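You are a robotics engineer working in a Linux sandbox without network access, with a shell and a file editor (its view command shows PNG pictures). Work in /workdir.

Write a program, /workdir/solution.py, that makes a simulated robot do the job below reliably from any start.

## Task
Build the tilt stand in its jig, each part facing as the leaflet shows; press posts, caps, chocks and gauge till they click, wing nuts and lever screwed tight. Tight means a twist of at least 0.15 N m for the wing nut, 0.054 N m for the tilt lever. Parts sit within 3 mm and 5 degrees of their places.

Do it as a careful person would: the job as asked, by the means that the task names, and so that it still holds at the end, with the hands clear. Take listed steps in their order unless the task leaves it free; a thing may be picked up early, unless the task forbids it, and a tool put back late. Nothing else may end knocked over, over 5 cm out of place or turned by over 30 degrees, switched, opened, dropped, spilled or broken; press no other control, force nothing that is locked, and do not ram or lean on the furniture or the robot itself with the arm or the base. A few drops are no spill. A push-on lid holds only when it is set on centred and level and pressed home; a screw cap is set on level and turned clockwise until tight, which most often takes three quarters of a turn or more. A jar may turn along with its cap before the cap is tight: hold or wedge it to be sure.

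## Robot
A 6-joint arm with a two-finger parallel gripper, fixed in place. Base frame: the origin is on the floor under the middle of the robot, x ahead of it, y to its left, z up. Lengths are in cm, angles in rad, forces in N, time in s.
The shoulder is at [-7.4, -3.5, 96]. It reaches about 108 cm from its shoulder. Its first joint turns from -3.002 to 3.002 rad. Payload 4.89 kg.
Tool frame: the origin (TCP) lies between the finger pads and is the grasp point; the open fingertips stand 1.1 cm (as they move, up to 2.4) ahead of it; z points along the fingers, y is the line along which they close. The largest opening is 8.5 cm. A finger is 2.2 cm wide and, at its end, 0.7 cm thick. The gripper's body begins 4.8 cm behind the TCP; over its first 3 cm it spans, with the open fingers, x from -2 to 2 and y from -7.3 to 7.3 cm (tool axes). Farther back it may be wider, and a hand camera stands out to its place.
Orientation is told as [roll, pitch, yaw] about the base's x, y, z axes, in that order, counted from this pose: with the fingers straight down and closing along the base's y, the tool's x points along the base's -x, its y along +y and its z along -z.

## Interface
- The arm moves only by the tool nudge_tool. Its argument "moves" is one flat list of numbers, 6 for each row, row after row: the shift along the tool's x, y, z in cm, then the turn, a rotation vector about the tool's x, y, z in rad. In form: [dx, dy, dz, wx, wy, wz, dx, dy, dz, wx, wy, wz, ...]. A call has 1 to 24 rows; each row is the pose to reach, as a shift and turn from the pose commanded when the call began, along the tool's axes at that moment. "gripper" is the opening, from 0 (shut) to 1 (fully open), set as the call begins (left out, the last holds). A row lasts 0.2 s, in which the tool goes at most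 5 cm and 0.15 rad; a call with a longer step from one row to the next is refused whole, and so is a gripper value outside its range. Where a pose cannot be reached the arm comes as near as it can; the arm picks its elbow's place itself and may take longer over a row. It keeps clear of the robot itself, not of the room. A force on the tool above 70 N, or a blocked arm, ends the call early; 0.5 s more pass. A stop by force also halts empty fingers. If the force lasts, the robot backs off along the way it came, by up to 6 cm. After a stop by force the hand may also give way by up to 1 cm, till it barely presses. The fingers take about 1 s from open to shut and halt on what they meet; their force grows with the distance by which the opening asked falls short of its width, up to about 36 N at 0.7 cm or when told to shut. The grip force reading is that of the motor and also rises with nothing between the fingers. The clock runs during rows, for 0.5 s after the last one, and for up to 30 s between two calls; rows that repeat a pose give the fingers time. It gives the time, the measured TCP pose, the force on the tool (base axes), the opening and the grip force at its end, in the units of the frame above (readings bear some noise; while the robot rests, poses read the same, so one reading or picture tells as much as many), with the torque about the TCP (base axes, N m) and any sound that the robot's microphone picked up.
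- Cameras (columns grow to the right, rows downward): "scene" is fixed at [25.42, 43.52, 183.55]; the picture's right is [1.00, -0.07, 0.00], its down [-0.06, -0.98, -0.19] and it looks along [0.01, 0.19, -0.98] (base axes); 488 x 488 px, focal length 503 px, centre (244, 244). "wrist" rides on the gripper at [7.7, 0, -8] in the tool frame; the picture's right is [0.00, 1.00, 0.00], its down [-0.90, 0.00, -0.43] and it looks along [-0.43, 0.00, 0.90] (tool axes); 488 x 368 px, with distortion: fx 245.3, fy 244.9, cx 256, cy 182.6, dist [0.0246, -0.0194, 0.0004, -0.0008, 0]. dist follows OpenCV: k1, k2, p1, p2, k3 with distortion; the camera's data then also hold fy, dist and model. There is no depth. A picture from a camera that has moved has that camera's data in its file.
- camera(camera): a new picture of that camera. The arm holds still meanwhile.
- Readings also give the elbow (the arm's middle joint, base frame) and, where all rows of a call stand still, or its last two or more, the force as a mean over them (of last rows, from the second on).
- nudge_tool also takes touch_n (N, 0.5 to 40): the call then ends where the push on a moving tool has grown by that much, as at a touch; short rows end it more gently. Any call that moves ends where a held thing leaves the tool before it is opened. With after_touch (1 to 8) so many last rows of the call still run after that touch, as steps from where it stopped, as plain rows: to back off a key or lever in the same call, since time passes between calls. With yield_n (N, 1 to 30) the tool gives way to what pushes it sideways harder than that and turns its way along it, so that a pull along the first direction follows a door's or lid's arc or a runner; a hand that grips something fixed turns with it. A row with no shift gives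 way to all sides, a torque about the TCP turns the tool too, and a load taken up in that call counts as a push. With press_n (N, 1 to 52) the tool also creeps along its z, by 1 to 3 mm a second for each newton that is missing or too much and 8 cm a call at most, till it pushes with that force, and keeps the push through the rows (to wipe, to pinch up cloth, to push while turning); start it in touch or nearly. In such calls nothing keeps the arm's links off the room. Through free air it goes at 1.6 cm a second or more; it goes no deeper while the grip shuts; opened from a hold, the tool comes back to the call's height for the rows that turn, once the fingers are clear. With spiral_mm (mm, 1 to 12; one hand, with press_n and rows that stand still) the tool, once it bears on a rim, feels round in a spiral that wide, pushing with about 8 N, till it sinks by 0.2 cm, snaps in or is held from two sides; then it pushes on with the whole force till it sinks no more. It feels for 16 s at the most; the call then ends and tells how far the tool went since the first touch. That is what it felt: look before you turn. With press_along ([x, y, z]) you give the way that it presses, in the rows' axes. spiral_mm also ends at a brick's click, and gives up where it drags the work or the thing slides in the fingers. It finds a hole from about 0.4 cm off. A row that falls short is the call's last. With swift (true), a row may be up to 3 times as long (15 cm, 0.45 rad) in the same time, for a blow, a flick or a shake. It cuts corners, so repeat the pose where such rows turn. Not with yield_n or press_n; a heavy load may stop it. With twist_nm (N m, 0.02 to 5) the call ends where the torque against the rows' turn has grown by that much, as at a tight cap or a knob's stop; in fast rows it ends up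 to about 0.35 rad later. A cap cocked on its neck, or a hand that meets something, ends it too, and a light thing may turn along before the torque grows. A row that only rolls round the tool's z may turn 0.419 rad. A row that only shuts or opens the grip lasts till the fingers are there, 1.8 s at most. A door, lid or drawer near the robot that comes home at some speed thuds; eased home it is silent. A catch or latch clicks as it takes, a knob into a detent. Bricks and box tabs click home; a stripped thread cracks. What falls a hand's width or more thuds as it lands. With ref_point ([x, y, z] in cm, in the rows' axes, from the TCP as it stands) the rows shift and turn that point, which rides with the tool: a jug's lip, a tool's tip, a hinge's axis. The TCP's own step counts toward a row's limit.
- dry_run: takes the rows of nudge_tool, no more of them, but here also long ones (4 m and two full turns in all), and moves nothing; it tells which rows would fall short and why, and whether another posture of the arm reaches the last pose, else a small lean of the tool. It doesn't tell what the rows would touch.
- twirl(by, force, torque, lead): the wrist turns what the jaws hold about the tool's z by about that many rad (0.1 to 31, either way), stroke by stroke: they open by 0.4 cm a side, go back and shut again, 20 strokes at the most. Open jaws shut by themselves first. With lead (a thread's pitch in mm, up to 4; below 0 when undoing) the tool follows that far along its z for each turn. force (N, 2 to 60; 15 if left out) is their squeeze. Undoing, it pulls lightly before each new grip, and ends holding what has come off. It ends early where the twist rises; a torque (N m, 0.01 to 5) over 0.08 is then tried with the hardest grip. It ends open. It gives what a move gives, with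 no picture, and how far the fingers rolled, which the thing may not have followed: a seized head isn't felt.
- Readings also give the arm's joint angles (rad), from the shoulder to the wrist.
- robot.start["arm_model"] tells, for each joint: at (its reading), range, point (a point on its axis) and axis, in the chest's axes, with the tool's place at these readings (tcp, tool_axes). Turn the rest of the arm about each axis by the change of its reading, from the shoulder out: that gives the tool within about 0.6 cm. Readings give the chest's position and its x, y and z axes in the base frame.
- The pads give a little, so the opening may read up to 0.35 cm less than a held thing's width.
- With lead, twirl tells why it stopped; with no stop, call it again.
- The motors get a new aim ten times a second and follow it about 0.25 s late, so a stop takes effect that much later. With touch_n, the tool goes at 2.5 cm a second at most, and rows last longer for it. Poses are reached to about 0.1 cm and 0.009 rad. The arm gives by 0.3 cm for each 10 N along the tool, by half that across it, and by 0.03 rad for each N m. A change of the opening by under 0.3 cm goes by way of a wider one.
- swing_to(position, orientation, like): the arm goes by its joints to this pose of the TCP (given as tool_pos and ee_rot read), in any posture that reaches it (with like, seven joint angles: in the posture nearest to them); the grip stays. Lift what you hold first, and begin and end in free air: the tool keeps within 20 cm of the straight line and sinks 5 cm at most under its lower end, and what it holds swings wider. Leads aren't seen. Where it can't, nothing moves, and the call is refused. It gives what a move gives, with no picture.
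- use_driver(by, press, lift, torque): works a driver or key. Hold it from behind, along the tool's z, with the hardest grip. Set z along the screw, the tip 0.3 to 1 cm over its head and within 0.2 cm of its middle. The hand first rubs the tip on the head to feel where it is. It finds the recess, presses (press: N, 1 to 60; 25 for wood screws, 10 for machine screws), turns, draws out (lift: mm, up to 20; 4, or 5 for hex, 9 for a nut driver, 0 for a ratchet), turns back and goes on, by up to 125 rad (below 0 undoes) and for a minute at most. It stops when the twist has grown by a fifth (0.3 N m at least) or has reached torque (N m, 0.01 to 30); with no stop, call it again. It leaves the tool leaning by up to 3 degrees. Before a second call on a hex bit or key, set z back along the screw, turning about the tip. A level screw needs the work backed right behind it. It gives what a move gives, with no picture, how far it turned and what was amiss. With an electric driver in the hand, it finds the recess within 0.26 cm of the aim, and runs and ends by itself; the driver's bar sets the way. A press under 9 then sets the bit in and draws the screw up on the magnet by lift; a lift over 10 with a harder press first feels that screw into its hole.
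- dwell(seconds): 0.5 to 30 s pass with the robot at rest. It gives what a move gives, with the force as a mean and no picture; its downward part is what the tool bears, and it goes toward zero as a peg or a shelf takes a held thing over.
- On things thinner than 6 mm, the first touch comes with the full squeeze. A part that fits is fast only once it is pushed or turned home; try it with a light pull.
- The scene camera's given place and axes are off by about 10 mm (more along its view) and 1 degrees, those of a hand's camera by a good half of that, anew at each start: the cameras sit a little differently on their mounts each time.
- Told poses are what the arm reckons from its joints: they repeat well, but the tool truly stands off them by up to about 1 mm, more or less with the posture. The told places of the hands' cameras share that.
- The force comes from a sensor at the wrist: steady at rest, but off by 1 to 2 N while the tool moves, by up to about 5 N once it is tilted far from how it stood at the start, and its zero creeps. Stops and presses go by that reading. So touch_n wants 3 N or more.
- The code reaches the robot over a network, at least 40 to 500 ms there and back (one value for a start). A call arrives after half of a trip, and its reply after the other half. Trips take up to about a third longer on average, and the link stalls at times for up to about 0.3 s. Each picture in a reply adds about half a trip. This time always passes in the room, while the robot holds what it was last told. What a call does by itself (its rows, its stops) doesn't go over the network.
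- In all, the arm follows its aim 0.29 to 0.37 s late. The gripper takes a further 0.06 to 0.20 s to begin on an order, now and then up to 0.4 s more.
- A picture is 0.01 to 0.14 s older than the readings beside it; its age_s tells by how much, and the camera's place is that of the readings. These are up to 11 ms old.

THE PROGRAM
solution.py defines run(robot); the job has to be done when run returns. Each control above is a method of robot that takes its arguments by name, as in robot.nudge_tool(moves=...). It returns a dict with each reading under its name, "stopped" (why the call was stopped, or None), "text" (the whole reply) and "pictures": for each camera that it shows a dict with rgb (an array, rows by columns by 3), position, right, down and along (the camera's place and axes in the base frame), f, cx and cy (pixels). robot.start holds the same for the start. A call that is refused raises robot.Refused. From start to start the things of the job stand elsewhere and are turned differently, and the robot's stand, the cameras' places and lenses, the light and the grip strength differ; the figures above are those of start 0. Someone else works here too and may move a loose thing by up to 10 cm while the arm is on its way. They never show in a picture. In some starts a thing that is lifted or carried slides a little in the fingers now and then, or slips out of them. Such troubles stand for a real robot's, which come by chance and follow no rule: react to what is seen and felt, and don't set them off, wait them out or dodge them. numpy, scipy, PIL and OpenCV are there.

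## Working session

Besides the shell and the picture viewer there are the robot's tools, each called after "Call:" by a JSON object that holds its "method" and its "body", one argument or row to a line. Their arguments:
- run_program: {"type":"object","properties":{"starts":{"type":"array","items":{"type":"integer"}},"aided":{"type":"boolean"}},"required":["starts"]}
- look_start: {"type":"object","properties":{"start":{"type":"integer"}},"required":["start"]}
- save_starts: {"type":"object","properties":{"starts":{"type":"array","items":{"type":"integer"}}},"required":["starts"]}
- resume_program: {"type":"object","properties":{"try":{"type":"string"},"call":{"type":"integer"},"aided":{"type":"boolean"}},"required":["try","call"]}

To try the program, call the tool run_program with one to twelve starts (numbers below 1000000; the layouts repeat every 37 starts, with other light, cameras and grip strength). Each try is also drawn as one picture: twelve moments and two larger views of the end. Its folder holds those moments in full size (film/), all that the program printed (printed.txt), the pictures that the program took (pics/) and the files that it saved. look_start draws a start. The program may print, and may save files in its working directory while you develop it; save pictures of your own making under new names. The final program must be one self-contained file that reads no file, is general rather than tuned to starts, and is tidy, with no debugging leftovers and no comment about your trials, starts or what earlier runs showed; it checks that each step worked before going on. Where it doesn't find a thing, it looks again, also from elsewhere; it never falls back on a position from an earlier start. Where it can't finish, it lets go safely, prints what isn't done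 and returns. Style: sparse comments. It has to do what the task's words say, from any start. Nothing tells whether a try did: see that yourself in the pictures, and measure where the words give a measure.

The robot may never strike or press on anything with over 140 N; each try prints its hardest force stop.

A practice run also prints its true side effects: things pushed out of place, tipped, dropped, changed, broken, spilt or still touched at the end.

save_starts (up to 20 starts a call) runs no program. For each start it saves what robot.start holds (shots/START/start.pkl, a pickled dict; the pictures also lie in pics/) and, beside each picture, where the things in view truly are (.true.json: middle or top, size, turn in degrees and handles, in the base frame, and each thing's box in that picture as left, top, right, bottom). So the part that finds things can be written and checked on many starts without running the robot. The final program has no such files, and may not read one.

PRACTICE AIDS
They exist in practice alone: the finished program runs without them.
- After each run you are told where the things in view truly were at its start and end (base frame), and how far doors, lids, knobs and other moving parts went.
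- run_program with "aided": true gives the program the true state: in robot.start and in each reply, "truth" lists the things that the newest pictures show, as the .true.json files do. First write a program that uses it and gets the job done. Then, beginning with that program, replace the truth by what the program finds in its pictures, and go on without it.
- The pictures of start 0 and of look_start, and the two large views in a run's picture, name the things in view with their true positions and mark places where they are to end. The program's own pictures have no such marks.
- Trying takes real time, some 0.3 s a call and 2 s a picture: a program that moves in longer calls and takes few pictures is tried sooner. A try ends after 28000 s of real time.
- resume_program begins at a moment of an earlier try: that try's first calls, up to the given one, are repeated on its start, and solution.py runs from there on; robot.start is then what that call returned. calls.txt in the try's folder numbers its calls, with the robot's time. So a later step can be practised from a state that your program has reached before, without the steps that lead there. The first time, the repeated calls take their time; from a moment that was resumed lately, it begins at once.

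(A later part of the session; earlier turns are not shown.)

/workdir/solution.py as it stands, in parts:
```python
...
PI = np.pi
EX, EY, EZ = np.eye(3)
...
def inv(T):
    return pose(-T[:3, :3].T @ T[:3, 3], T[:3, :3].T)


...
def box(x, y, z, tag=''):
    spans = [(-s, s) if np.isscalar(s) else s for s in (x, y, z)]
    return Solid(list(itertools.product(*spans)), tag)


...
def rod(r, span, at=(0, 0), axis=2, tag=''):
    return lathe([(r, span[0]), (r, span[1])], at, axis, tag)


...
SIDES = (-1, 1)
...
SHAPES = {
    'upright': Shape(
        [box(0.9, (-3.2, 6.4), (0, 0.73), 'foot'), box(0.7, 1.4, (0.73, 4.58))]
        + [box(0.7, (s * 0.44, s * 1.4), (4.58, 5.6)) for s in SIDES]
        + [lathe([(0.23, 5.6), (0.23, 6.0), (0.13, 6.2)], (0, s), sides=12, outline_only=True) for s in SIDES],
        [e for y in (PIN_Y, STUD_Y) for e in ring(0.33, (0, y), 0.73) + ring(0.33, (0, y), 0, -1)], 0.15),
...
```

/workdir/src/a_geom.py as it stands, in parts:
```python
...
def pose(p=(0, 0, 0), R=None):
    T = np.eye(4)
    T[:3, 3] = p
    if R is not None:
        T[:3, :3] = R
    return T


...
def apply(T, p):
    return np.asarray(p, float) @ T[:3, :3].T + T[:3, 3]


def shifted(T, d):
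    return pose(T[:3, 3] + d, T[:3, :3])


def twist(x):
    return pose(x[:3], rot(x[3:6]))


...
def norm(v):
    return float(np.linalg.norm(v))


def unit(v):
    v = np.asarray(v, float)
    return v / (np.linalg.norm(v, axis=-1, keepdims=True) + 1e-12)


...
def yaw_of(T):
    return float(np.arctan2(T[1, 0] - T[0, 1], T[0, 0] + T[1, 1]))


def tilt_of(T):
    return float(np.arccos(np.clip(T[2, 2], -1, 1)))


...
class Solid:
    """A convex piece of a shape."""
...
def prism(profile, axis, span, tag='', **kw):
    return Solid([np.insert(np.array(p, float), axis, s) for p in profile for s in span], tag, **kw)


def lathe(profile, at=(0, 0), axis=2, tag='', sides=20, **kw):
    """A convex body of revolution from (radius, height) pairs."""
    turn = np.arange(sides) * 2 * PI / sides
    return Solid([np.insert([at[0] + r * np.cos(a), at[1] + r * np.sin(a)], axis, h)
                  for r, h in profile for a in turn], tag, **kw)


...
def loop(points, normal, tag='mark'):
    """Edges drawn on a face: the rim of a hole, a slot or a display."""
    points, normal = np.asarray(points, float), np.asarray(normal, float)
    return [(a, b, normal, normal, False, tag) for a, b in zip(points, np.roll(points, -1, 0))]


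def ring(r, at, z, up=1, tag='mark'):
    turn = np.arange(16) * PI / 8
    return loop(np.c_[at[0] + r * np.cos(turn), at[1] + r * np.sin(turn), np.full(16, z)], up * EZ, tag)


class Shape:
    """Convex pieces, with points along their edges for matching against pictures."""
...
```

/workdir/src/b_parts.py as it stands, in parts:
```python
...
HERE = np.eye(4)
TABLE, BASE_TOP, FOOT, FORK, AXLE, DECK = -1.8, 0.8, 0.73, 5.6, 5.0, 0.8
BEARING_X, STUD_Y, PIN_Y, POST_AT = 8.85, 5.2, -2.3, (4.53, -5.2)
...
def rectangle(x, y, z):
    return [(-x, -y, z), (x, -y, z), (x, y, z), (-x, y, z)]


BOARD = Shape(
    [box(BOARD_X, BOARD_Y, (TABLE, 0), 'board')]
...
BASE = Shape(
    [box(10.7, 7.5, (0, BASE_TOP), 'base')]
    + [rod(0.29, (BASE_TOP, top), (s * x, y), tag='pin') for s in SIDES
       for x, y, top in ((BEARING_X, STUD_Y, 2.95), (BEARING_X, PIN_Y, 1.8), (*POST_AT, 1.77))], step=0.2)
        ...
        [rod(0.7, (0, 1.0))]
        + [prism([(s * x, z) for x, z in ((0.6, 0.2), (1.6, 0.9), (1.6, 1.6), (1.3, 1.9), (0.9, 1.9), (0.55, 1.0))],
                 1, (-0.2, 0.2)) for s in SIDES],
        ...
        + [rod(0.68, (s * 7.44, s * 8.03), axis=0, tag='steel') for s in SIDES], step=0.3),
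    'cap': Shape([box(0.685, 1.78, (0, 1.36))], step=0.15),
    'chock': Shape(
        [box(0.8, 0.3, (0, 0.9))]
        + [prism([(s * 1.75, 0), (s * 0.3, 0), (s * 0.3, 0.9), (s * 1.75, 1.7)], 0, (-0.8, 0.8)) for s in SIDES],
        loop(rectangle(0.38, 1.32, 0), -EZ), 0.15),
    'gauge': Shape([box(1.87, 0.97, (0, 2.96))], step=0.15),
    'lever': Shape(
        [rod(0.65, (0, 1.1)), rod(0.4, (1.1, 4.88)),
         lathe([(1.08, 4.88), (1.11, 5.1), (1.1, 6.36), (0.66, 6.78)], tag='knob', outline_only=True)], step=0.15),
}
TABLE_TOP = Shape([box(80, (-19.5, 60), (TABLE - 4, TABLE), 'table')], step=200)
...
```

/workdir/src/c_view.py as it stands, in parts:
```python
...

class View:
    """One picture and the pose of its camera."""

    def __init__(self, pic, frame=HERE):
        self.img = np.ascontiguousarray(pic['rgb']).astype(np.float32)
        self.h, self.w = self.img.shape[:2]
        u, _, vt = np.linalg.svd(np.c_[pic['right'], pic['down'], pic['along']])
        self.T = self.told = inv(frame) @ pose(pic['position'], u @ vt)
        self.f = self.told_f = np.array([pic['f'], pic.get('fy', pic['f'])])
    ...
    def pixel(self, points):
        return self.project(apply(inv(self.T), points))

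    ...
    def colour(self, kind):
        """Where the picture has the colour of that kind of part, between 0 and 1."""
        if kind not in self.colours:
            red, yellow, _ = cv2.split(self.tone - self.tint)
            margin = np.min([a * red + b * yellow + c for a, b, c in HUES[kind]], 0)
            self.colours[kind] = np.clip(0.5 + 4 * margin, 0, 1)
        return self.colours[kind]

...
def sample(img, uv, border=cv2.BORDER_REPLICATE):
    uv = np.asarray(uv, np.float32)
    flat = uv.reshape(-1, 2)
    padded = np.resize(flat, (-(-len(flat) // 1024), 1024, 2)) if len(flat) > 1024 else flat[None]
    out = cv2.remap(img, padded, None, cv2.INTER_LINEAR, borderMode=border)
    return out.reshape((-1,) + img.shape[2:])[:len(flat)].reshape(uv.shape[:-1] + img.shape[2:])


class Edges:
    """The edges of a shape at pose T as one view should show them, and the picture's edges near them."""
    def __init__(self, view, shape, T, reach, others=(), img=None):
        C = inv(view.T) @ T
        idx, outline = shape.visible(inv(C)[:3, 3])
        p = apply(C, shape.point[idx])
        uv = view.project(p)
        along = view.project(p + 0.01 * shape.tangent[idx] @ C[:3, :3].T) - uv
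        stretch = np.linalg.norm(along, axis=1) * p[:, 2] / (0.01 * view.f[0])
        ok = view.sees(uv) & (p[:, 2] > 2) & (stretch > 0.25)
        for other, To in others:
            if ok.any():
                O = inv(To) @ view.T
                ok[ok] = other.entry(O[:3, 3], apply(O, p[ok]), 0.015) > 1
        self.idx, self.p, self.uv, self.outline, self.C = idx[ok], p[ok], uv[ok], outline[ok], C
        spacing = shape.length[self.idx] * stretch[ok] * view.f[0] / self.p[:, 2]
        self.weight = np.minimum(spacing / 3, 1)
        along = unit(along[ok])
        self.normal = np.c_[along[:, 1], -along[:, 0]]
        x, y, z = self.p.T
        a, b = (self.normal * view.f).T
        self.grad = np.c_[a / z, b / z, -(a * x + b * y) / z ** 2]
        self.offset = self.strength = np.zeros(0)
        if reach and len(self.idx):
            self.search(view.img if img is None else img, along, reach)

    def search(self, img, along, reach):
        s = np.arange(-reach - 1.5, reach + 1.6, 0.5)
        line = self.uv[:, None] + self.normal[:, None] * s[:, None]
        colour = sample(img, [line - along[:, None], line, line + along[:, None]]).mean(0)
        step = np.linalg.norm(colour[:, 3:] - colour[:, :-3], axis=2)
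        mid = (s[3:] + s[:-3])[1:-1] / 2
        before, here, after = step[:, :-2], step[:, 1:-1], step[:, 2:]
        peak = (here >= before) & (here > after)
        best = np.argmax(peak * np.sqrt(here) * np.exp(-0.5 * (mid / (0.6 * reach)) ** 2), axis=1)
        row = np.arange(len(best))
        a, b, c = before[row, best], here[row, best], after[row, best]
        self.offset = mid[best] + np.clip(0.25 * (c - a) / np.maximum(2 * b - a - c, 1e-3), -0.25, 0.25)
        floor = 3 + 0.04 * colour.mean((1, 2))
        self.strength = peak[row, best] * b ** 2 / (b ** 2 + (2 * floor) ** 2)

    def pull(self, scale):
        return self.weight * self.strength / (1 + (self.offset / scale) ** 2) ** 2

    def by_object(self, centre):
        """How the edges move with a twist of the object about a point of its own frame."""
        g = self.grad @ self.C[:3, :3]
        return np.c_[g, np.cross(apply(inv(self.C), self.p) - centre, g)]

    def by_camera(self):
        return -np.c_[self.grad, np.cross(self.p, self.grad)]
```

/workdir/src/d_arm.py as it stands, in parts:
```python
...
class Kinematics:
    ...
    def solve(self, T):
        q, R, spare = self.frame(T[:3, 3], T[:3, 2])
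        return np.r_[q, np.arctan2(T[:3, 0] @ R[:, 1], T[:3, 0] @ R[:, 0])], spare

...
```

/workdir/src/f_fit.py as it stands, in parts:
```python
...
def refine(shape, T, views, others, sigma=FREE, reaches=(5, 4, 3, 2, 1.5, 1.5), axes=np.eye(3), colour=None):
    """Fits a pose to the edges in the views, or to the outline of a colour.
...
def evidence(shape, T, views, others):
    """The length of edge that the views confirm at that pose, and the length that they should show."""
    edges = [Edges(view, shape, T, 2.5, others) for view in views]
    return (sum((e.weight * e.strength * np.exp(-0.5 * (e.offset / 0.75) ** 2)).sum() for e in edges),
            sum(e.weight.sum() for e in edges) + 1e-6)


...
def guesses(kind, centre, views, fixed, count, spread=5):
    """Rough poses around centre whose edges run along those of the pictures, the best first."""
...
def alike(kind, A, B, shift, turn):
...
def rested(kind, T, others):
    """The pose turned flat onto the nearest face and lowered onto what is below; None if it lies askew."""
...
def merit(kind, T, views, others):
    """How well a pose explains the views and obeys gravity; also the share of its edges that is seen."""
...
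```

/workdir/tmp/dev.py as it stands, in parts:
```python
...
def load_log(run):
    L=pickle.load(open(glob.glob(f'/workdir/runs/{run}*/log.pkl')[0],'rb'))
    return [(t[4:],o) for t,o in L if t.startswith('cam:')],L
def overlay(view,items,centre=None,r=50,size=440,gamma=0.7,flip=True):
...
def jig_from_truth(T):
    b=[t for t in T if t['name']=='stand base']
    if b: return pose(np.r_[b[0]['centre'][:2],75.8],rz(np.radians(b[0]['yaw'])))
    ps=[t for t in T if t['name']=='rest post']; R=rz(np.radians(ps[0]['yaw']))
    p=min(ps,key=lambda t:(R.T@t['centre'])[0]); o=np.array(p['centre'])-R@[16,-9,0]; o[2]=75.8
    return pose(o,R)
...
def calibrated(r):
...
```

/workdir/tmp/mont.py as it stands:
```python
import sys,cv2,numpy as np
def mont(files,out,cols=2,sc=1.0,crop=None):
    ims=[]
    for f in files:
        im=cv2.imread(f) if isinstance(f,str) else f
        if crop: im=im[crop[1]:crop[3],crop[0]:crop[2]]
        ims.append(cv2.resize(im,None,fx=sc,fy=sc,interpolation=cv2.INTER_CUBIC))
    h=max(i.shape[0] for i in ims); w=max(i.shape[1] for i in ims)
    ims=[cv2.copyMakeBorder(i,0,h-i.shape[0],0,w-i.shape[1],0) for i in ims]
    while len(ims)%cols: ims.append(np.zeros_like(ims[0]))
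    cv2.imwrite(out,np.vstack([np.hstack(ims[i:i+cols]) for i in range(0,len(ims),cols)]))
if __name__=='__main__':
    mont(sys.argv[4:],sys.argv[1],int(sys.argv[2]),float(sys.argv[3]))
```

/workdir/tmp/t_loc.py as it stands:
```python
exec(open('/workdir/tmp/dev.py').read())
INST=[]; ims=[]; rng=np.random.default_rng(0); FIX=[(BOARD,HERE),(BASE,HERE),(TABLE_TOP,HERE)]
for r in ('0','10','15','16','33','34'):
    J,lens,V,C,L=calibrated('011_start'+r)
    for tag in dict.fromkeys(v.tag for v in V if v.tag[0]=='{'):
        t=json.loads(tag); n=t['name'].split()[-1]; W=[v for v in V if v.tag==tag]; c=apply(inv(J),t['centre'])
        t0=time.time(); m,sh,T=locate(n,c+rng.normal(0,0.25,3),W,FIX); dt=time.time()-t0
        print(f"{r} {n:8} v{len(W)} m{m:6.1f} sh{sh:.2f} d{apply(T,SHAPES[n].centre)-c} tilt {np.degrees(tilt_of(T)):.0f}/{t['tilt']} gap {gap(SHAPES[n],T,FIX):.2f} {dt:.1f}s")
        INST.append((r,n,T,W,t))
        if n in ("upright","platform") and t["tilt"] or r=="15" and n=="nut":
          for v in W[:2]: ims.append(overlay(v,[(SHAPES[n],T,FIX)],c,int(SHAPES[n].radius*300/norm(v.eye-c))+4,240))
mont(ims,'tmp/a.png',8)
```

```bash
cd /workdir && cat > tmp/pfit.py <<'E'
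from scipy.spatial import cKDTree
def rounded(x,y,z0,z1,r,tag=''):
    P=[]
    for el in np.linspace(0,PI/2,4):
        for az in np.linspace(0,PI/2,4):
            d=r*np.array([np.cos(el)*np.cos(az),np.cos(el)*np.sin(az),np.sin(el)])
            for sx in SIDES:
                for sy in SIDES: P+=[(sx*(x-r+d[0]),sy*(y-r+d[1]),z1-r+d[2])]+([(sx*(x-r+d[0]),sy*(y-r+d[1]),z0)] if el==0 else [])
    return Solid(P,tag,outline_only=True)
PAR=dict(nut=dict(r=0.7,h=1.0,t=0.2,a0=0.2,x1=1.25,z1=0.55,x2=1.6,z2=1.15,x3=1.6,z3=1.6,x4=1.3,x5=0.95,top=1.9,x6=0.62,z6=1.3,hr=0.3),
 cap=dict(x=0.7,y=1.8,h=1.4,s=0.65,r=0.12,x2=0.7,y2=1.8),gauge=dict(x=1.9,y=1.0,h=3.0,s=0.65,r=0.15,x2=1.9,y2=1.0),
 chock=dict(x=0.8,y=1.75,h=1.7,v=0.3,vh=0.9,sx=0.38,sy=1.32),
 upright=dict(w=0.9,y0=-3.2,y1=6.4,f=0.73,tx=0.7,ty=1.4,th=5.6,sy=0.44,sh=4.58,ky=1.0,kr=0.23,kh=6.2,h0=-2.3,h1=5.2,hr=0.33),
 lever=dict(r0=0.65,h0=1.1,r1=0.4,k0=4.8,kr0=0.9,k1=5.2,kr=1.12,k2=6.3,kr3=0.7,h=6.8),
 platform=dict(x=6.78,y0=-8.39,y1=5.19,z0=0.41,z1=0.8,hx=2.2,hy=4.62,hz=2.25,cx0=4.99,cx1=5.59,cy0=-3.26,cy1=-0.74,cz=1.45,gx=1.3,gy0=-7.51,gy1=-6.89,gz=1.48,ar=0.4,a0=-9.8,c0=7.44,c1=8.03,cr=0.68,u0=10.0,u1=11.4,uy=0.7,uz=0.68,sx=10.7,sr=0.26,sz=1.73))
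def mk(name,**o):
    d=dict(PAR[name]); d.update(o); p=type('p',(),d)
    if name=='nut': return Shape([rod(p.r,(0,p.h))]+[prism([(s*x,z) for x,z in ((0.6,p.a0),(p.x1,p.z1),(p.x2,p.z2),(p.x3,p.z3),(p.x4,p.top),(p.x5,p.top),(p.x6,p.z6),(0.55,0.9))],1,(-p.t,p.t)) for s in SIDES],ring(p.hr,(0,0),p.h)+ring(p.hr,(0,0),0,-1),0.1)
    if name in('cap','gauge'): return Shape([box(p.x,p.y,(0,p.s)),rounded(p.x2,p.y2,p.s,p.h,p.r)],step=0.1)
    if name=='chock': return Shape([box(p.x,p.v,(0,p.vh))]+[prism([(s*p.y,0),(s*p.v,0),(s*p.v,p.vh),(s*p.y,p.h)],0,(-p.x,p.x)) for s in SIDES],loop(rectangle(p.sx,p.sy,0),-EZ),0.1)
    if name=='upright':
        S=[box(p.w,(p.y0,p.y1),(0,p.f)),box(p.tx,p.ty,(p.f,p.sh))]
        for s in SIDES: S+=[box(p.tx,(s*p.sy,s*p.ty),(p.sh,p.th)),lathe([(p.kr,p.th),(p.kr,p.kh-0.2),(p.kr*0.6,p.kh)],(0,s*p.ky),sides=12,outline_only=True)]
        return Shape(S,ring(p.hr,(0,p.h0),p.f)+ring(p.hr,(0,p.h1),p.f)+ring(p.hr,(0,p.h0),0,-1)+ring(p.hr,(0,p.h1),0,-1),step=0.1)
    if name=='lever': return Shape([rod(p.r0,(0,p.h0)),rod(p.r1,(p.h0,p.k0)),lathe([(p.kr0,p.k0),(p.kr,p.k1),(p.kr,p.k2),(p.kr3,p.h)],outline_only=True)],step=0.1)
    if name=='platform':
        return Shape([box(p.x,(p.y0,p.y1),(p.z0,p.z1)),box(p.hx,(p.hy,p.y1),(p.z1,p.hz)),box((p.cx0,p.cx1),(p.cy0,p.cy1),(p.z1,p.cz)),box((-p.cx1,-p.cx0),(p.cy0,p.cy1),(p.z1,p.cz)),
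          box(p.gx,(p.gy0,p.gy1),(p.z1,p.gz)),rod(p.ar,(p.a0,p.u0),axis=0),rod(p.cr,(p.c0,p.c1),axis=0),rod(p.cr,(-p.c1,-p.c0),axis=0),box((p.u0,p.u1),p.uy,p.uz),rod(p.sr,(p.uz,p.sz),(p.sx,0))],step=0.15)
def pfit(name,inst,fixed=(),its=7):
    keys=[k for k in PAR[name] if k not in fixed]; P0=dict(PAR[name]); inst=[[T,W,sig] for T,W,sig in inst]
    for it in range(its):
        s=mk(name); F=lambda s:np.c_[s.point,0.5*(s.n+s.m)]; D=[]
        for k in keys:
            t=mk(name,**{k:PAR[name][k]+0.003}); j=cKDTree(F(t)).query(F(s))[1]; d=t.point[j]-s.point
            d-=s.tangent*(d*s.tangent).sum(1,keepdims=True); d/=0.003; d[np.linalg.norm(d,axis=1)>3]=0; D.append(d)
        D=np.array(D); H=np.eye(len(keys))*100; g=-100*np.array([PAR[name][k]-P0[k] for k in keys]); rr=[]
        for I in inst:
            T=I[0]=refine(s,I[0],I[1],FIX,I[2],(2,1.5)); h=np.diag(np.r_[I[2]**-2.,np.zeros(len(keys))]); b=np.zeros(len(h))
            for v in I[1]:
                e=Edges(v,s,T,2,FIX)
                if not len(e.idx): continue
                B=e.by_object(s.centre); A=np.c_[B@np.kron(np.eye(2),T[:3,:3].T),np.einsum('kni,ni->nk',D[:,e.idx],B[:,:3])]; w=e.pull(0.8)
                h+=A.T@(A*w[:,None]); b+=A.T@(w*e.offset); rr.append(np.median(abs(e.offset)))
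            K=h[6:,:6]@np.linalg.inv(h[:6,:6]); H+=h[6:,6:]-K@h[:6,6:]; g+=b[6:]-K@b[:6]
        for k,d in zip(keys,np.linalg.solve(H,g)): PAR[name][k]+=d
    print(name,len(inst),np.round(np.median(rr),2),{k:round(float(v),2) for k,v in PAR[name].items()})
    return mk(name),inst
def steady(view,known):
    x=np.zeros(6); T0=view.T; P=np.diag(np.array([0.04]*3+[0.0015]*3)**-2.)
    for reach in (2.5,2,1.5):
        H,g=P.copy(),-P@x
        for s,T in known:
            e=Edges(view,s,T,reach,[k for k in known if k[0] is not s]); A=e.by_camera(); w=e.pull(reach/2.5); H+=A.T@(A*w[:,None]); g+=A.T@(w*e.offset)
        x+=np.linalg.solve(H,g); view.T=T0@twist(x)
E
cat > tmp/t.py <<'E'
exec(open('/workdir/tmp/t_loc.py').read().replace('print(f','(f')); exec(open('/workdir/tmp/pfit.py').read())
ims=[]
for r,n,T,W,t in INST:
    for v in W: steady(v,FIX[:2])
for name,fx in (('nut',('top',)),('cap',('s','r')),('gauge',('s','r')),('chock',()),('upright',('y0',)),('lever',('h',)),('platform',('z1',))):
    I=[]
    for r,n,T,W,t in INST:
        if n!=name or (n in('cap','gauge') and t['tilt']): continue
        if n in('cap','gauge'): T=max((T@pose(SHAPES[n].centre)@pose(R=R)@pose(-SHAPES[n].centre) for R in LOOKALIKE[n]),key=lambda T:T[2,2])
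        F=rested(n,T,FIX) if t['tilt'] in(0,180) and n!='platform' else None
        I.append((T,W,FREE) if F is None else (F,W,FLAT*[1,1,8,1,1,1]))
    s,I=pfit(name,I,fx)
    if name=='nut': print([round(np.degrees(tilt_of(T))) for T,W,_ in I])
    for T,W,_ in (I[0],I[3]) if name=='nut' else I[:1] if name in('cap','gauge','lever') else ():
        c=apply(T,s.centre)
        for v in W: ims.append(overlay(v,[(s,T,FIX)],c,int(s.radius*280/norm(v.eye-c))+4,380))
mont(ims,'tmp/a.png',5)
C,L=load_log('011_start15'); print({(t['tilt'],tuple(t['centre'])) for _,o in L for t in o.get('truth',[]) if 'nut' in t['name']})
E
python3 tmp/t.py | grep -v slack
```

```text
nut 9 0.22 {'r': 0.71, 'h': 1.0, 't': 0.2, 'a0': 0.25, 'x1': 1.29, 'z1': 0.65, 'x2': 1.56, 'z2': 1.05, 'x3': 1.6, 'z3': 1.57, 'x4': 1.31, 'x5': 0.9, 'top': 1.9, 'x6': 0.65, 'z6': 1.28, 'hr': 0.31}
[118, 0, 0, 116, 0, 0, 0, 45, 0]
cap 5 0.16 {'x': 0.68, 'y': 1.78, 'h': 1.38, 's': 0.65, 'r': 0.12, 'x2': 0.69, 'y2': 1.79}
gauge 5 0.27 {'x': 1.89, 'y': 1.0, 'h': 2.97, 's': 0.65, 'r': 0.15, 'x2': 1.89, 'y2': 0.98}
chock 3 0.23 {'x': 0.8, 'y': 1.75, 'h': 1.77, 'v': 0.26, 'vh': 0.91, 'sx': 0.43, 'sy': 1.38}
upright 4 0.17 {'w': 0.89, 'y0': -3.2, 'y1': 6.4, 'f': 0.76, 'tx': 0.69, 'ty': 1.39, 'th': 5.59, 'sy': 0.45, 'sh': 4.58, 'ky': 1.0, 'kr': 0.24, 'kh': 6.2, 'h0': -2.31, 'h1': 5.21, 'hr': 0.32}
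lever 1 0.32 {'r0': 0.64, 'h0': 1.06, 'r1': 0.41, 'k0': 4.69, 'kr0': 0.92, 'k1': 5.21, 'kr': 1.07, 'k2': 6.32, 'kr3': 0.8, 'h': 6.8}
platform 6 0.26 {'x': 6.77, 'y0': -8.37, 'y1': 5.21, 'z0': 0.48, 'z1': 0.8, 'hx': 2.17, 'hy': 4.66, 'hz': 2.2, 'cx0': 5.02, 'cx1': 5.63, 'cy0': -3.28, 'cy1': -0.71, 'cz': 1.42, 'gx': 1.28, 'gy0': -7.59, 'gy1': -6.85, 'gz': 1.54, 'ar': 0.41, 'a0': -9.84, 'c0': 7.47, 'c1': 8.06, 'cr': 0.66, 'u0': 10.0, 'u1': 11.4, 'uy': 0.69, 'uz': 0.63, 'sx': 10.7, 'sr': 0.28, 'sz': 1.74}
{(0, (64.8, 65.7, 76.7)), (90, (40.0, 51.1, 74.7))}
```

View /workdir/tmp/a.png

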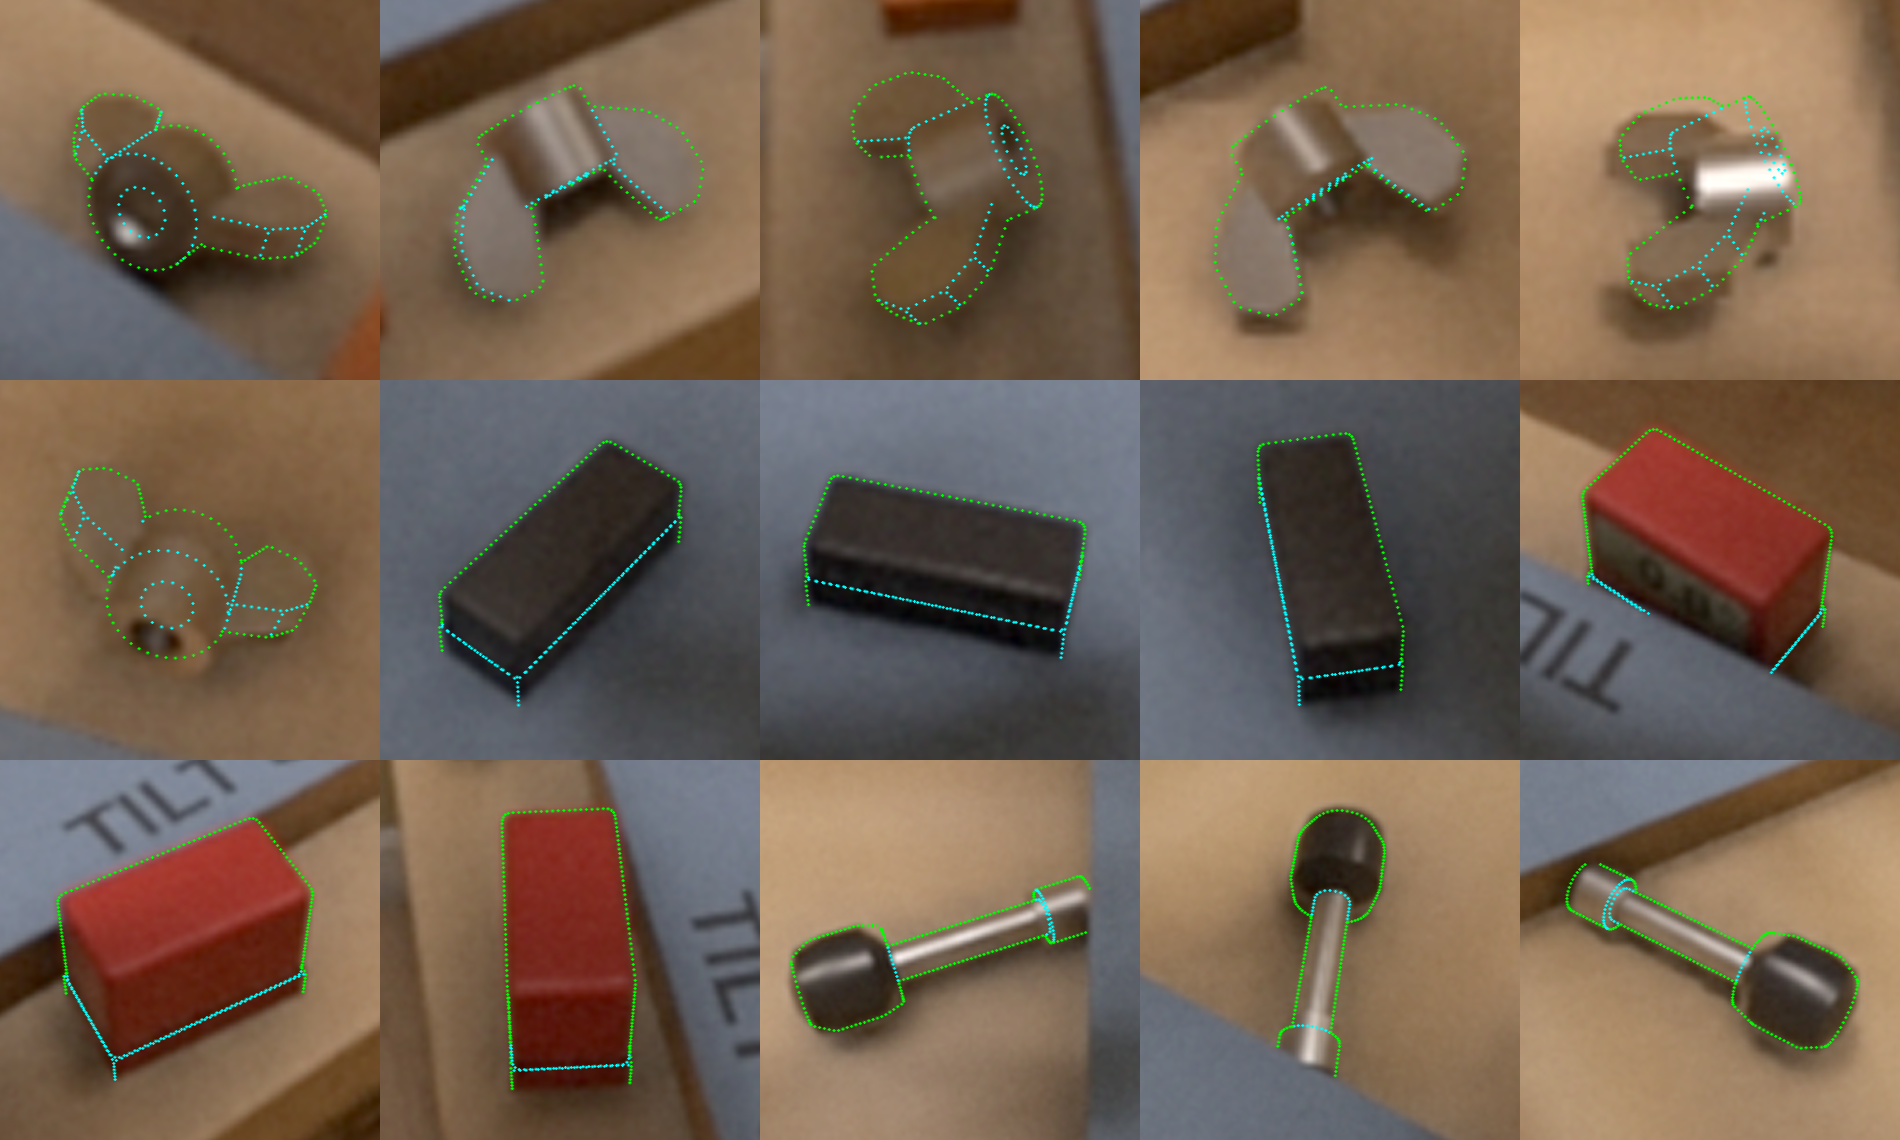

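```bash
cd /workdir && python3 - <<'E'
s=open('src/c_view.py').read()
s=s.replace("apply(O, p[ok]), 0.015) > 1","apply(O, p[ok]), 0.1) > 1")
open('src/c_view.py','w').write(s)
s=open('src/b_parts.py').read()
s=s.replace("((0.6, 0.2), (1.6, 0.9), (1.6, 1.6), (1.3, 1.9), (0.9, 1.9), (0.55, 1.0))],","((0.6, 0.25), (1.3, 0.65), (1.6, 1.1), (1.6, 1.57), (1.3, 1.9), (0.9, 1.9), (0.55, 1))],")
s=s.replace("'cap': Shape([box(0.685, 1.78, (0, 1.36))], step=0.15),","'cap': Shape([rounded(0.69, 1.79, 1.38, 0.12)], step=0.15),")
s=s.replace("'gauge': Shape([box(1.87, 0.97, (0, 2.96))], step=0.15),","'gauge': Shape([rounded(1.89, 0.99, 2.97, 0.15)], step=0.15),")
s=s.replace("(s * 1.75, 1.7)]","(s * 1.75, 1.75)]").replace("rectangle(0.38, 1.32, 0)","rectangle(0.41, 1.36, 0)")
s=s.replace("lathe([(1.08, 4.88), (1.11, 5.1), (1.1, 6.36), (0.66, 6.78)]","lathe([(0.93, 4.78), (1.1, 5.15), (1.1, 6.33), (0.72, 6.79)]").replace("rod(0.4, (1.1, 4.88))","rod(0.4, (1.1, 4.78))")
s=s.replace("-1.8, 0.8, 0.73, 5.6","-1.8, 0.8, 0.77, 5.6")
s=s.replace("""BOARD = Shape(""","""def rounded(x, y, h, r):
    \"\"\"A block with rounded top edges, as a block whose top is drawn in by as much.\"\"\"
    return Solid(rectangle(x, y, 0) + rectangle(x, y, h - 3 * r) + rectangle(x - 0.3 * r, y - 0.3 * r, h - 0.2 * r))


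BOARD = Shape(""")
open('src/b_parts.py','w').write(s)
E
cat > tmp/t.py <<'E'
exec(open('/workdir/tmp/dev.py').read())
FIX=[(BOARD,HERE),(BASE,HERE),(TABLE_TOP,HERE)]; ims=[]
J,lens,V,C,L=calibrated('011_start15')
for tag in dict.fromkeys(v.tag for v in V if 'nut' in v.tag):
    t=json.loads(tag); n='nut'; W=[v for v in V if v.tag==tag]; c=apply(inv(J),t['centre']); s=SHAPES[n]
    for T in guesses(n,c,W,FIX,10):
        U=refine(s,T,W,FIX,reaches=(3,3,2,2,1.5)); F=rested(n,T,FIX)
        print(round(np.degrees(tilt_of(T))),round(np.degrees(yaw_of(T))),apply(T,s.centre)-c,'->',round(np.degrees(tilt_of(U))),np.round(merit(n,U,W,FIX),2),end=' ')
        if F is not None:
            F=refine(s,F,W,FIX,FLAT,(4,3,2,2,1.5)); print('flat',np.round(merit(n,F,W,FIX),2),apply(F,s.centre)-c,end='')
            if len(ims)<6: ims+=[overlay(v,[(s,F,FIX)],c,34,380) for v in W]
        print()
    for v in W:
        u=v.pixel(c).astype(int); p=(v.tone-v.tone[u[1]-30,u[0]])[u[1]-34:u[1]+34,u[0]-34:u[0]+34]; ims.append(cv2.resize(np.clip(128+p*[900,900,150],0,255).astype(np.uint8),(380,380))[::-1,::-1])
mont(ims,'tmp/a.png',3)
E
python3 tmp/t.py | grep -v slack
```

```text
90 -96 [-0.173  0.    -0.173] -> 89 [5.94 0.33] flat [21.06  0.39] [-0.061 -0.003  0.091]
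90 -108 [ 0.    -0.173 -0.691] -> 87 [1.37 0.33] 
90 -72 [ 0.173  0.173 -0.518] -> 86 [4.67 0.35] 
90 180 [ 0.518 -0.173  0.518] -> 92 [-12.2    0.26] 
93 -60 [0. 0. 0.] -> 88 [29.52  0.45] 
116 108 [ 0.173 -0.173 -0.173] -> 108 [19.95  0.43] 
106 168 [0.173 0.    0.   ] -> 99 [5.74 0.47] 
156 -132 [ 0.346 -0.173 -0.691] -> 154 [-1.07  0.3 ] 
116 96 [ 0.    -0.173 -0.691] -> 118 [1.89 0.36] 
72 0 [ 0.173 -0.346 -0.691] -> 71 [0.32 0.31] 
```

View /workdir/tmp/a.png

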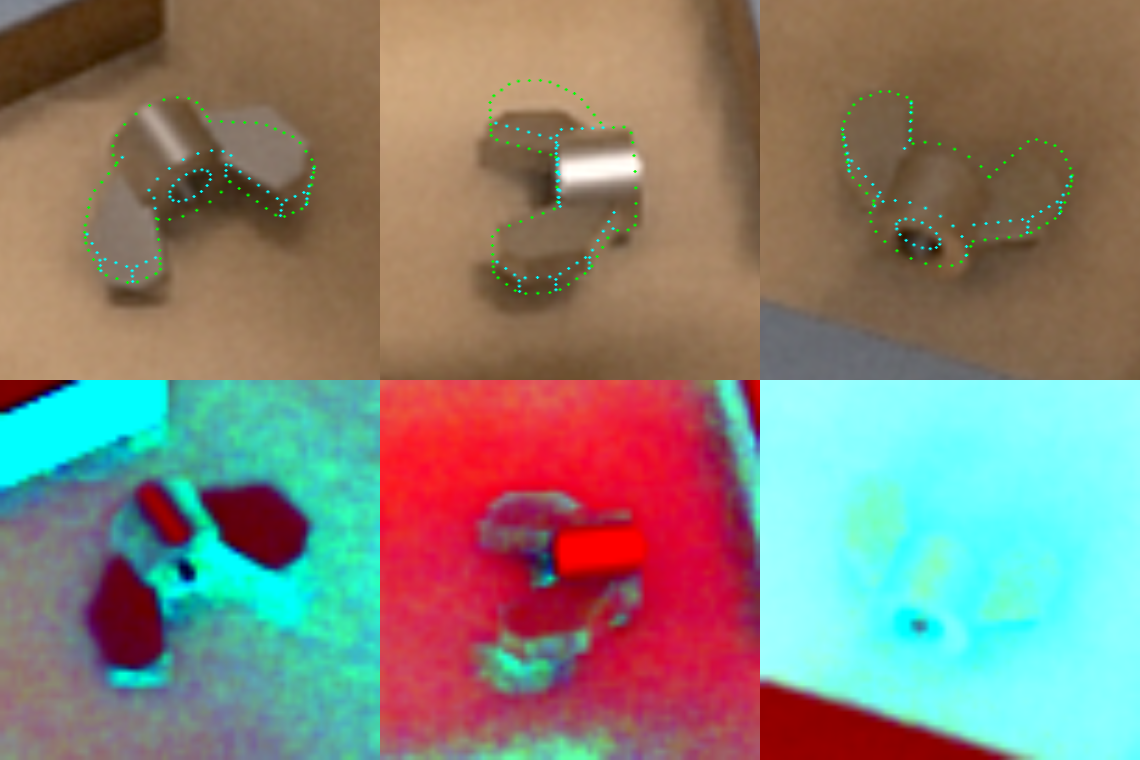

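```bash
cd /workdir && python3 - <<'E'
s=open('src/c_view.py').read()
s=s.replace("""        step = np.linalg.norm(colour[:, 3:] - colour[:, :-3], axis=2)
""","""        mean, change = colour.mean(1), colour[:, 3:] - colour[:, :-3]
        # a change of hue counts for more than one of brightness, which may be a shadow
        shade = np.einsum('nsc,nc->ns', change, unit(mean))
        step = np.sqrt(np.maximum(KC * (change ** 2).sum(2) - (KC - 1) * shade ** 2, 0))
""").replace("""        floor = 3 + 0.04 * colour.mean((1, 2))
        self.strength = peak[row, best] * b ** 2 / (b ** 2 + (2 * floor) ** 2)""","""        self.strength = peak[row, best] * b ** 3 / (b ** 3 + (F0 + F1 * mean.mean(1)) ** 3)""")
s=s.replace("class View:","KC, F0, F1 = 9, 6, 0.04\n\n\nclass View:")
open('src/c_view.py','w').write(s)
E
cat > tmp/t.py <<'E'
exec(open('/workdir/tmp/dev.py').read())
FIX=[(BOARD,HERE),(BASE,HERE),(TABLE_TOP,HERE)]; I=[]; n='nut'; s=SHAPES[n]
for r in ('0','10','15','16','33','34'):
    J,lens,V,C,L=calibrated('011_start'+r)
    for tag in dict.fromkeys(v.tag for v in V if 'nut' in v.tag):
        t=json.loads(tag); W=[v for v in V if v.tag==tag]; c=apply(inv(J),t['centre']); I.append((W,c,guesses(n,c,W,FIX,14),t['tilt']))
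for KC,F0,F1 in ((1,6,0.08),(1,4,0.04),(4,6,0.04),(9,6,0.04),(9,8,0.06),(16,10,0.06)):
    out=[]
    for W,c,G,tl in I:
        R=[refine(s,T,W,FIX,reaches=(3,3,2,2,1.5)) for T in G]; R=sorted([(*merit(n,U,W,FIX),U) for U in R],key=lambda r:-r[0])
        o=[r for r in R if not alike(n,r[2],R[0][2],0.3,0.25)][0]
        f,d=evidence(s,shifted(R[0][2],[4,0,0]),W,FIX)
        out.append(f"{np.degrees(tilt_of(R[0][2])):.0f}/{tl} {R[0][1]:.2f} {R[0][0]:.0f}-{o[0]:.0f} ({f/d:.2f})")
    print(KC,F0,F1,' | '.join(out))
E
python3 tmp/t.py | grep -v slack
```

```text
1 6 0.08 118/119 0.63 67-14 (0.06) | 1/0 0.70 94-33 (0.01) | 0/0 0.78 91-45 (0.07) | 88/90 0.46 31-23 (0.29) | 0/0 0.74 101-43 (0.05) | 0/0 0.78 116-43 (0.01) | 0/0 0.76 72-26 (0.22) | 45/44 0.69 82-35 (0.08) | 0/0 0.72 104-34 (0.03)
1 4 0.04 118/119 0.73 88-22 (0.14) | 1/0 0.79 113-45 (0.05) | 0/0 0.83 100-53 (0.14) | 89/90 0.54 44-31 (0.31) | 0/0 0.81 116-54 (0.10) | 0/0 0.84 132-47 (0.05) | 0/0 0.82 82-38 (0.32) | 45/44 0.76 97-47 (0.15) | 0/0 0.80 122-49 (0.09)
4 6 0.04 118/119 0.71 84-21 (0.11) | 1/0 0.78 113-44 (0.03) | 0/0 0.83 100-51 (0.11) | 88/90 0.54 44-32 (0.35) | 0/0 0.79 113-49 (0.08) | 0/0 0.84 131-49 (0.03) | 0/0 0.83 83-35 (0.29) | 45/44 0.74 93-42 (0.13) | 0/0 0.80 123-51 (0.06)
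9 6 0.04 118/119 0.72 86-23 (0.15) | 1/0 0.79 114-45 (0.04) | 0/0 0.84 102-52 (0.13) | 89/90 0.56 47-35 (0.41) | 0/0 0.81 116-50 (0.09) | 0/0 0.84 133-47 (0.04) | 0/0 0.83 83-38 (0.31) | 45/44 0.76 97-45 (0.17) | 0/0 0.81 126-53 (0.09)
9 8 0.06 118/119 0.66 74-19 (0.08) | 1/0 0.76 106-40 (0.02) | 0/0 0.81 97-47 (0.10) | 89/90 0.52 40-29 (0.36) | 0/0 0.77 107-43 (0.05) | 0/0 0.82 126-48 (0.02) | 0/0 0.81 80-31 (0.24) | 45/44 0.71 88-35 (0.11) | 0/0 0.78 118-45 (0.04)
16 10 0.06 119/119 0.64 70-18 (0.08) | 1/0 0.74 103-38 (0.02) | 0/0 0.80 94-46 (0.10) | 89/90 0.53 42-28 (0.38) | 0/0 0.76 105-41 (0.05) | 0/0 0.81 124-48 (0.02) | 0/0 0.80 79-30 (0.23) | 45/44 0.70 85-35 (0.12) | 0/0 0.76 113-42 (0.04)
```

```bash
cd /workdir && sed -i '/^KC, F0, F1/,+2d; s/KC \* (change \*\* 2).sum(2) - (KC - 1) \* shade/4 * (change ** 2).sum(2) - 3 * shade/; s/(F0 + F1 \* mean/(5 + 0.04 * mean/' src/c_view.py && cat > tmp/t.py <<'E'
exec(open('/workdir/tmp/dev.py').read())
names={}
for s in range(37):
    tr=[]
    for f in glob.glob(f'shots/{s}/pics/*.true.json'):
        d=json.load(open(f)); tr+=d if isinstance(d,list) else d['things']
    J=jig_from_truth(tr)
    for t in tr:
        names[t['name']]=names.get(t['name'],0)+1
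    for t in tr:
        if 'leaf' in t['name'] and s<12: print(s,apply(inv(J),t['centre']).round(1),t['size'],round(t['yaw']-np.degrees(yaw_of(J))),t['tilt'],t['foot_top_z']); break
print(names)
ims=[]
for s in (15,4,0,13):
    st=pickle.load(open(f'shots/{s}/start.pkl','rb')); d=json.load(open(glob.glob(f'shots/{s}/pics/*scene.true.json')[0])); J=jig_from_truth(d if isinstance(d,list) else d['things'])
    v=View(st['pictures']['scene'],J); x,y=np.meshgrid(np.arange(-80,80,0.2),np.arange(50,-30,-0.2)); im=sample(v.img,v.pixel(np.stack([x,y,0*x],-1)),cv2.BORDER_CONSTANT)[...,::-1].astype(np.uint8).copy()
    for X in (-50,50): cv2.line(im,(400+5*X,0),(400+5*X,400),(0,255,0))
    ims.append(im)
J,lens,V,C,L=calibrated('011_start15')
ims+=[overlay(v,[],size=530) for v in V if v.tag=='survey' or 'platf' in v.tag][-4:]
mont(ims,'tmp/a.png',2)
E
python3 tmp/t.py | grep -v slack
```

```text
{'bearing upright': 148, 'thick washer': 148, 'tilt platform': 74, 'wing nut': 146, 'rest post': 148, 'bearing cap': 148, 'wheel chock': 146, 'angle gauge': 74, 'tilt lever': 74, 'stand base': 44, 'blue project board': 2}
```

View /workdir/tmp/a.png

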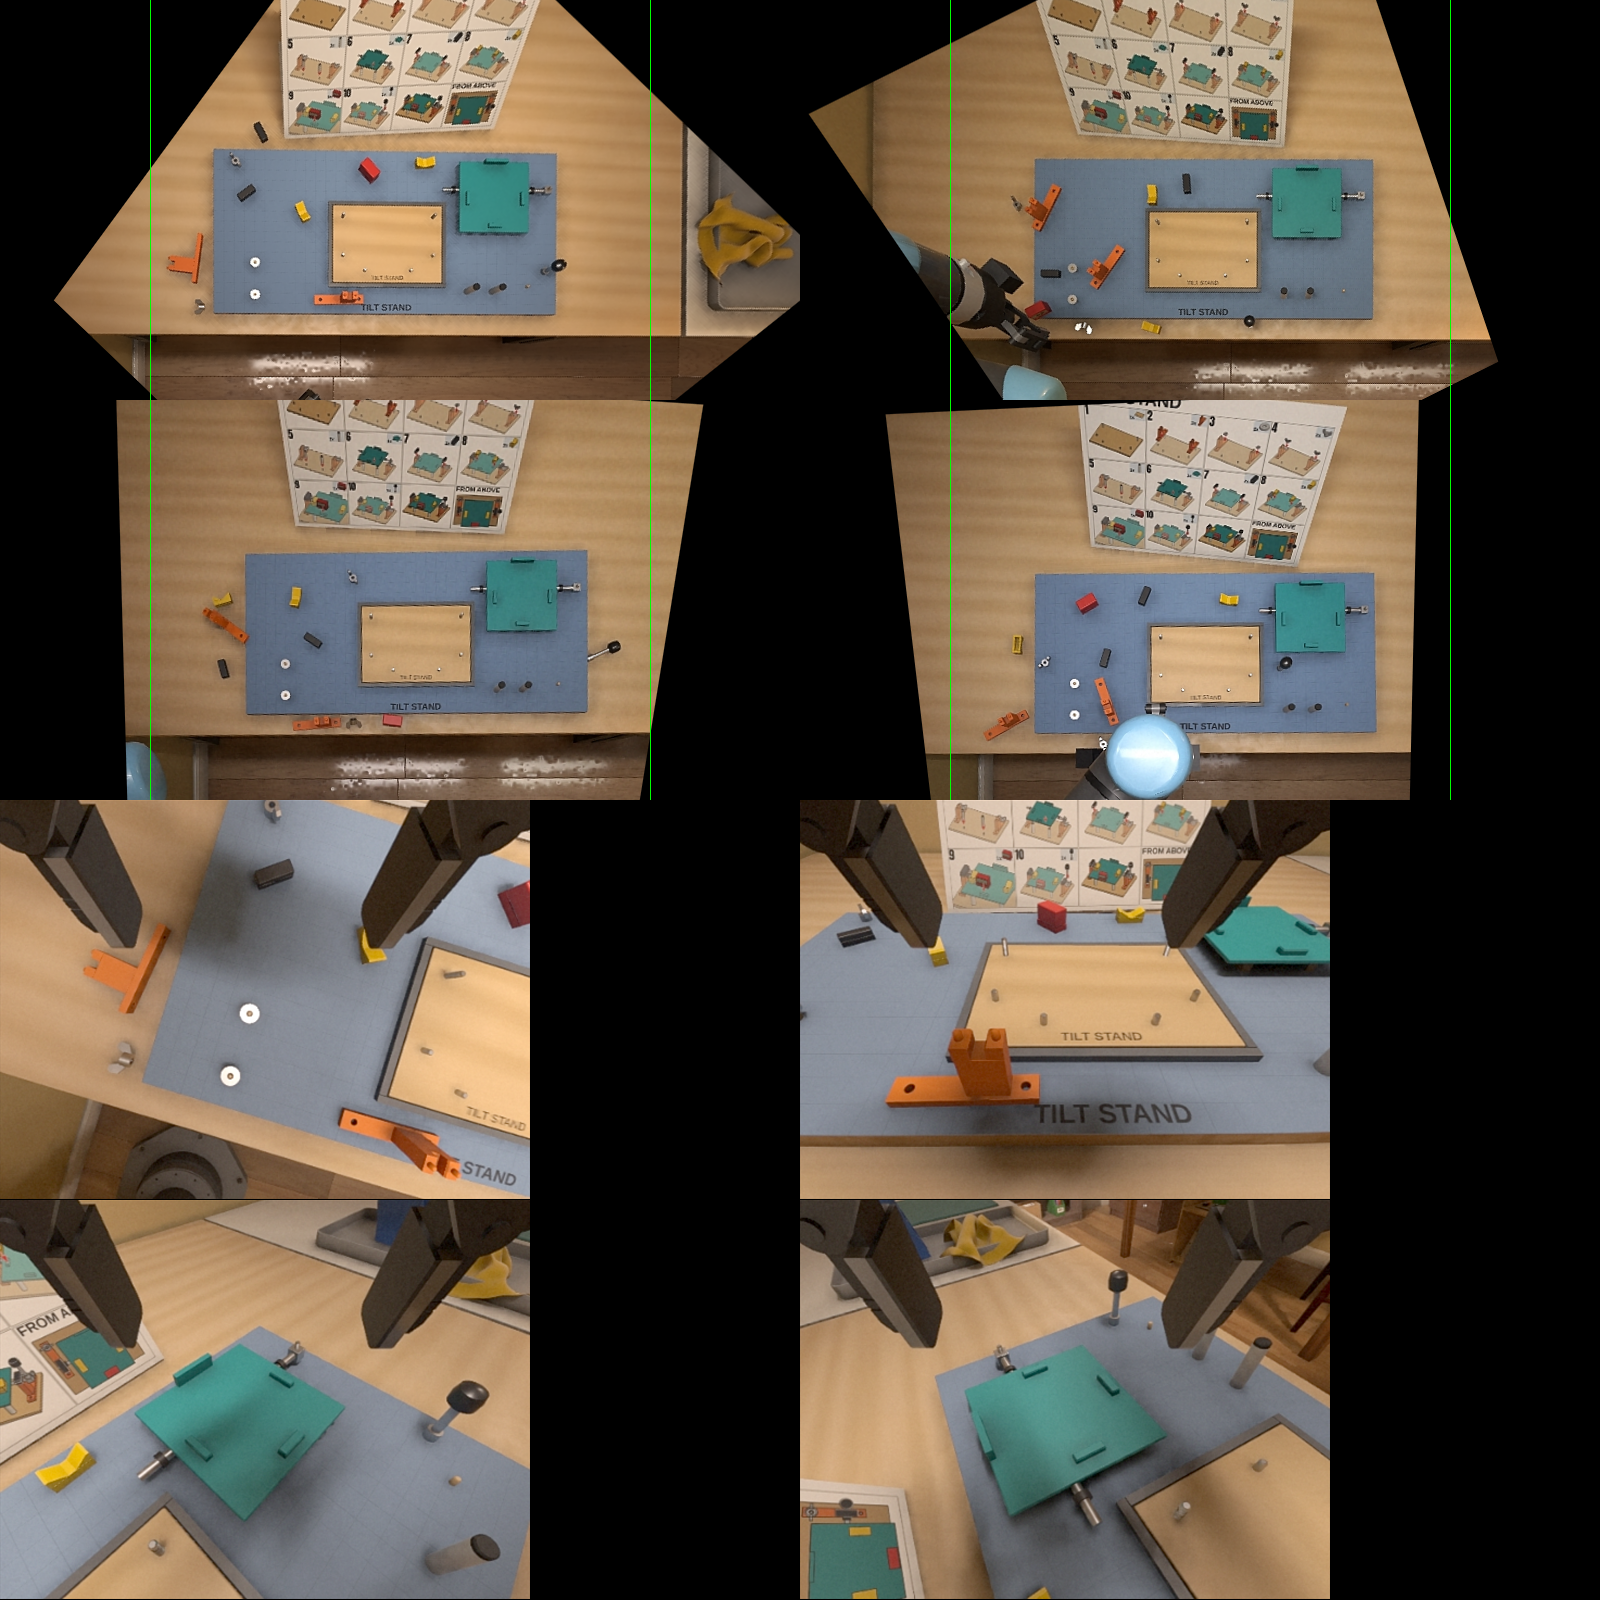

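```bash
cd /workdir && cat > tmp/t.py <<'E'
exec(open('/workdir/tmp/dev.py').read())
ims=[]
def ortho(v,x0,x1,y0,y1,z,k=28):
    x,y=np.meshgrid(np.arange(x0,x1,1/k),np.arange(y1,y0,-1/k)); im=sample(v.img,v.pixel(np.stack([x,y,0*x+z],-1)),cv2.BORDER_CONSTANT)[...,::-1].astype(np.uint8).copy()
    for X in range(x0,x1,2): cv2.line(im,((X-x0)*k,0),((X-x0)*k,999),(0,90,0)); cv2.putText(im,str(X),((X-x0)*k+2,12),0,0.4,(255,255,255))
    for Y in range(y0,y1,2): cv2.line(im,(0,(y1-Y)*k),(999,(y1-Y)*k),(0,90,0)); cv2.putText(im,str(Y),(2,(y1-Y)*k-2),0,0.4,(255,255,255))
    return im
for r in ('10','16'):
    J,lens,V,C,L=calibrated('011_start'+r)
    W=[v for v in V if 'platf' in v.tag]+[V[1]]
    ims+=[ortho(v,10,32,0,20,1.0) for v in W]
J,lens,V,C,L=calibrated('011_start0')
ims+=[overlay(V[6],[],[-25.8,-3.8,0.5],25,560),overlay(V[2],[],[16,-9,0.5],60,560),overlay(V[1],[],[27,-9,0.5],20,560)]
mont(ims,'tmp/a.png',3)
E
python3 tmp/t.py | grep -v slack
```

```text
(no output)
```

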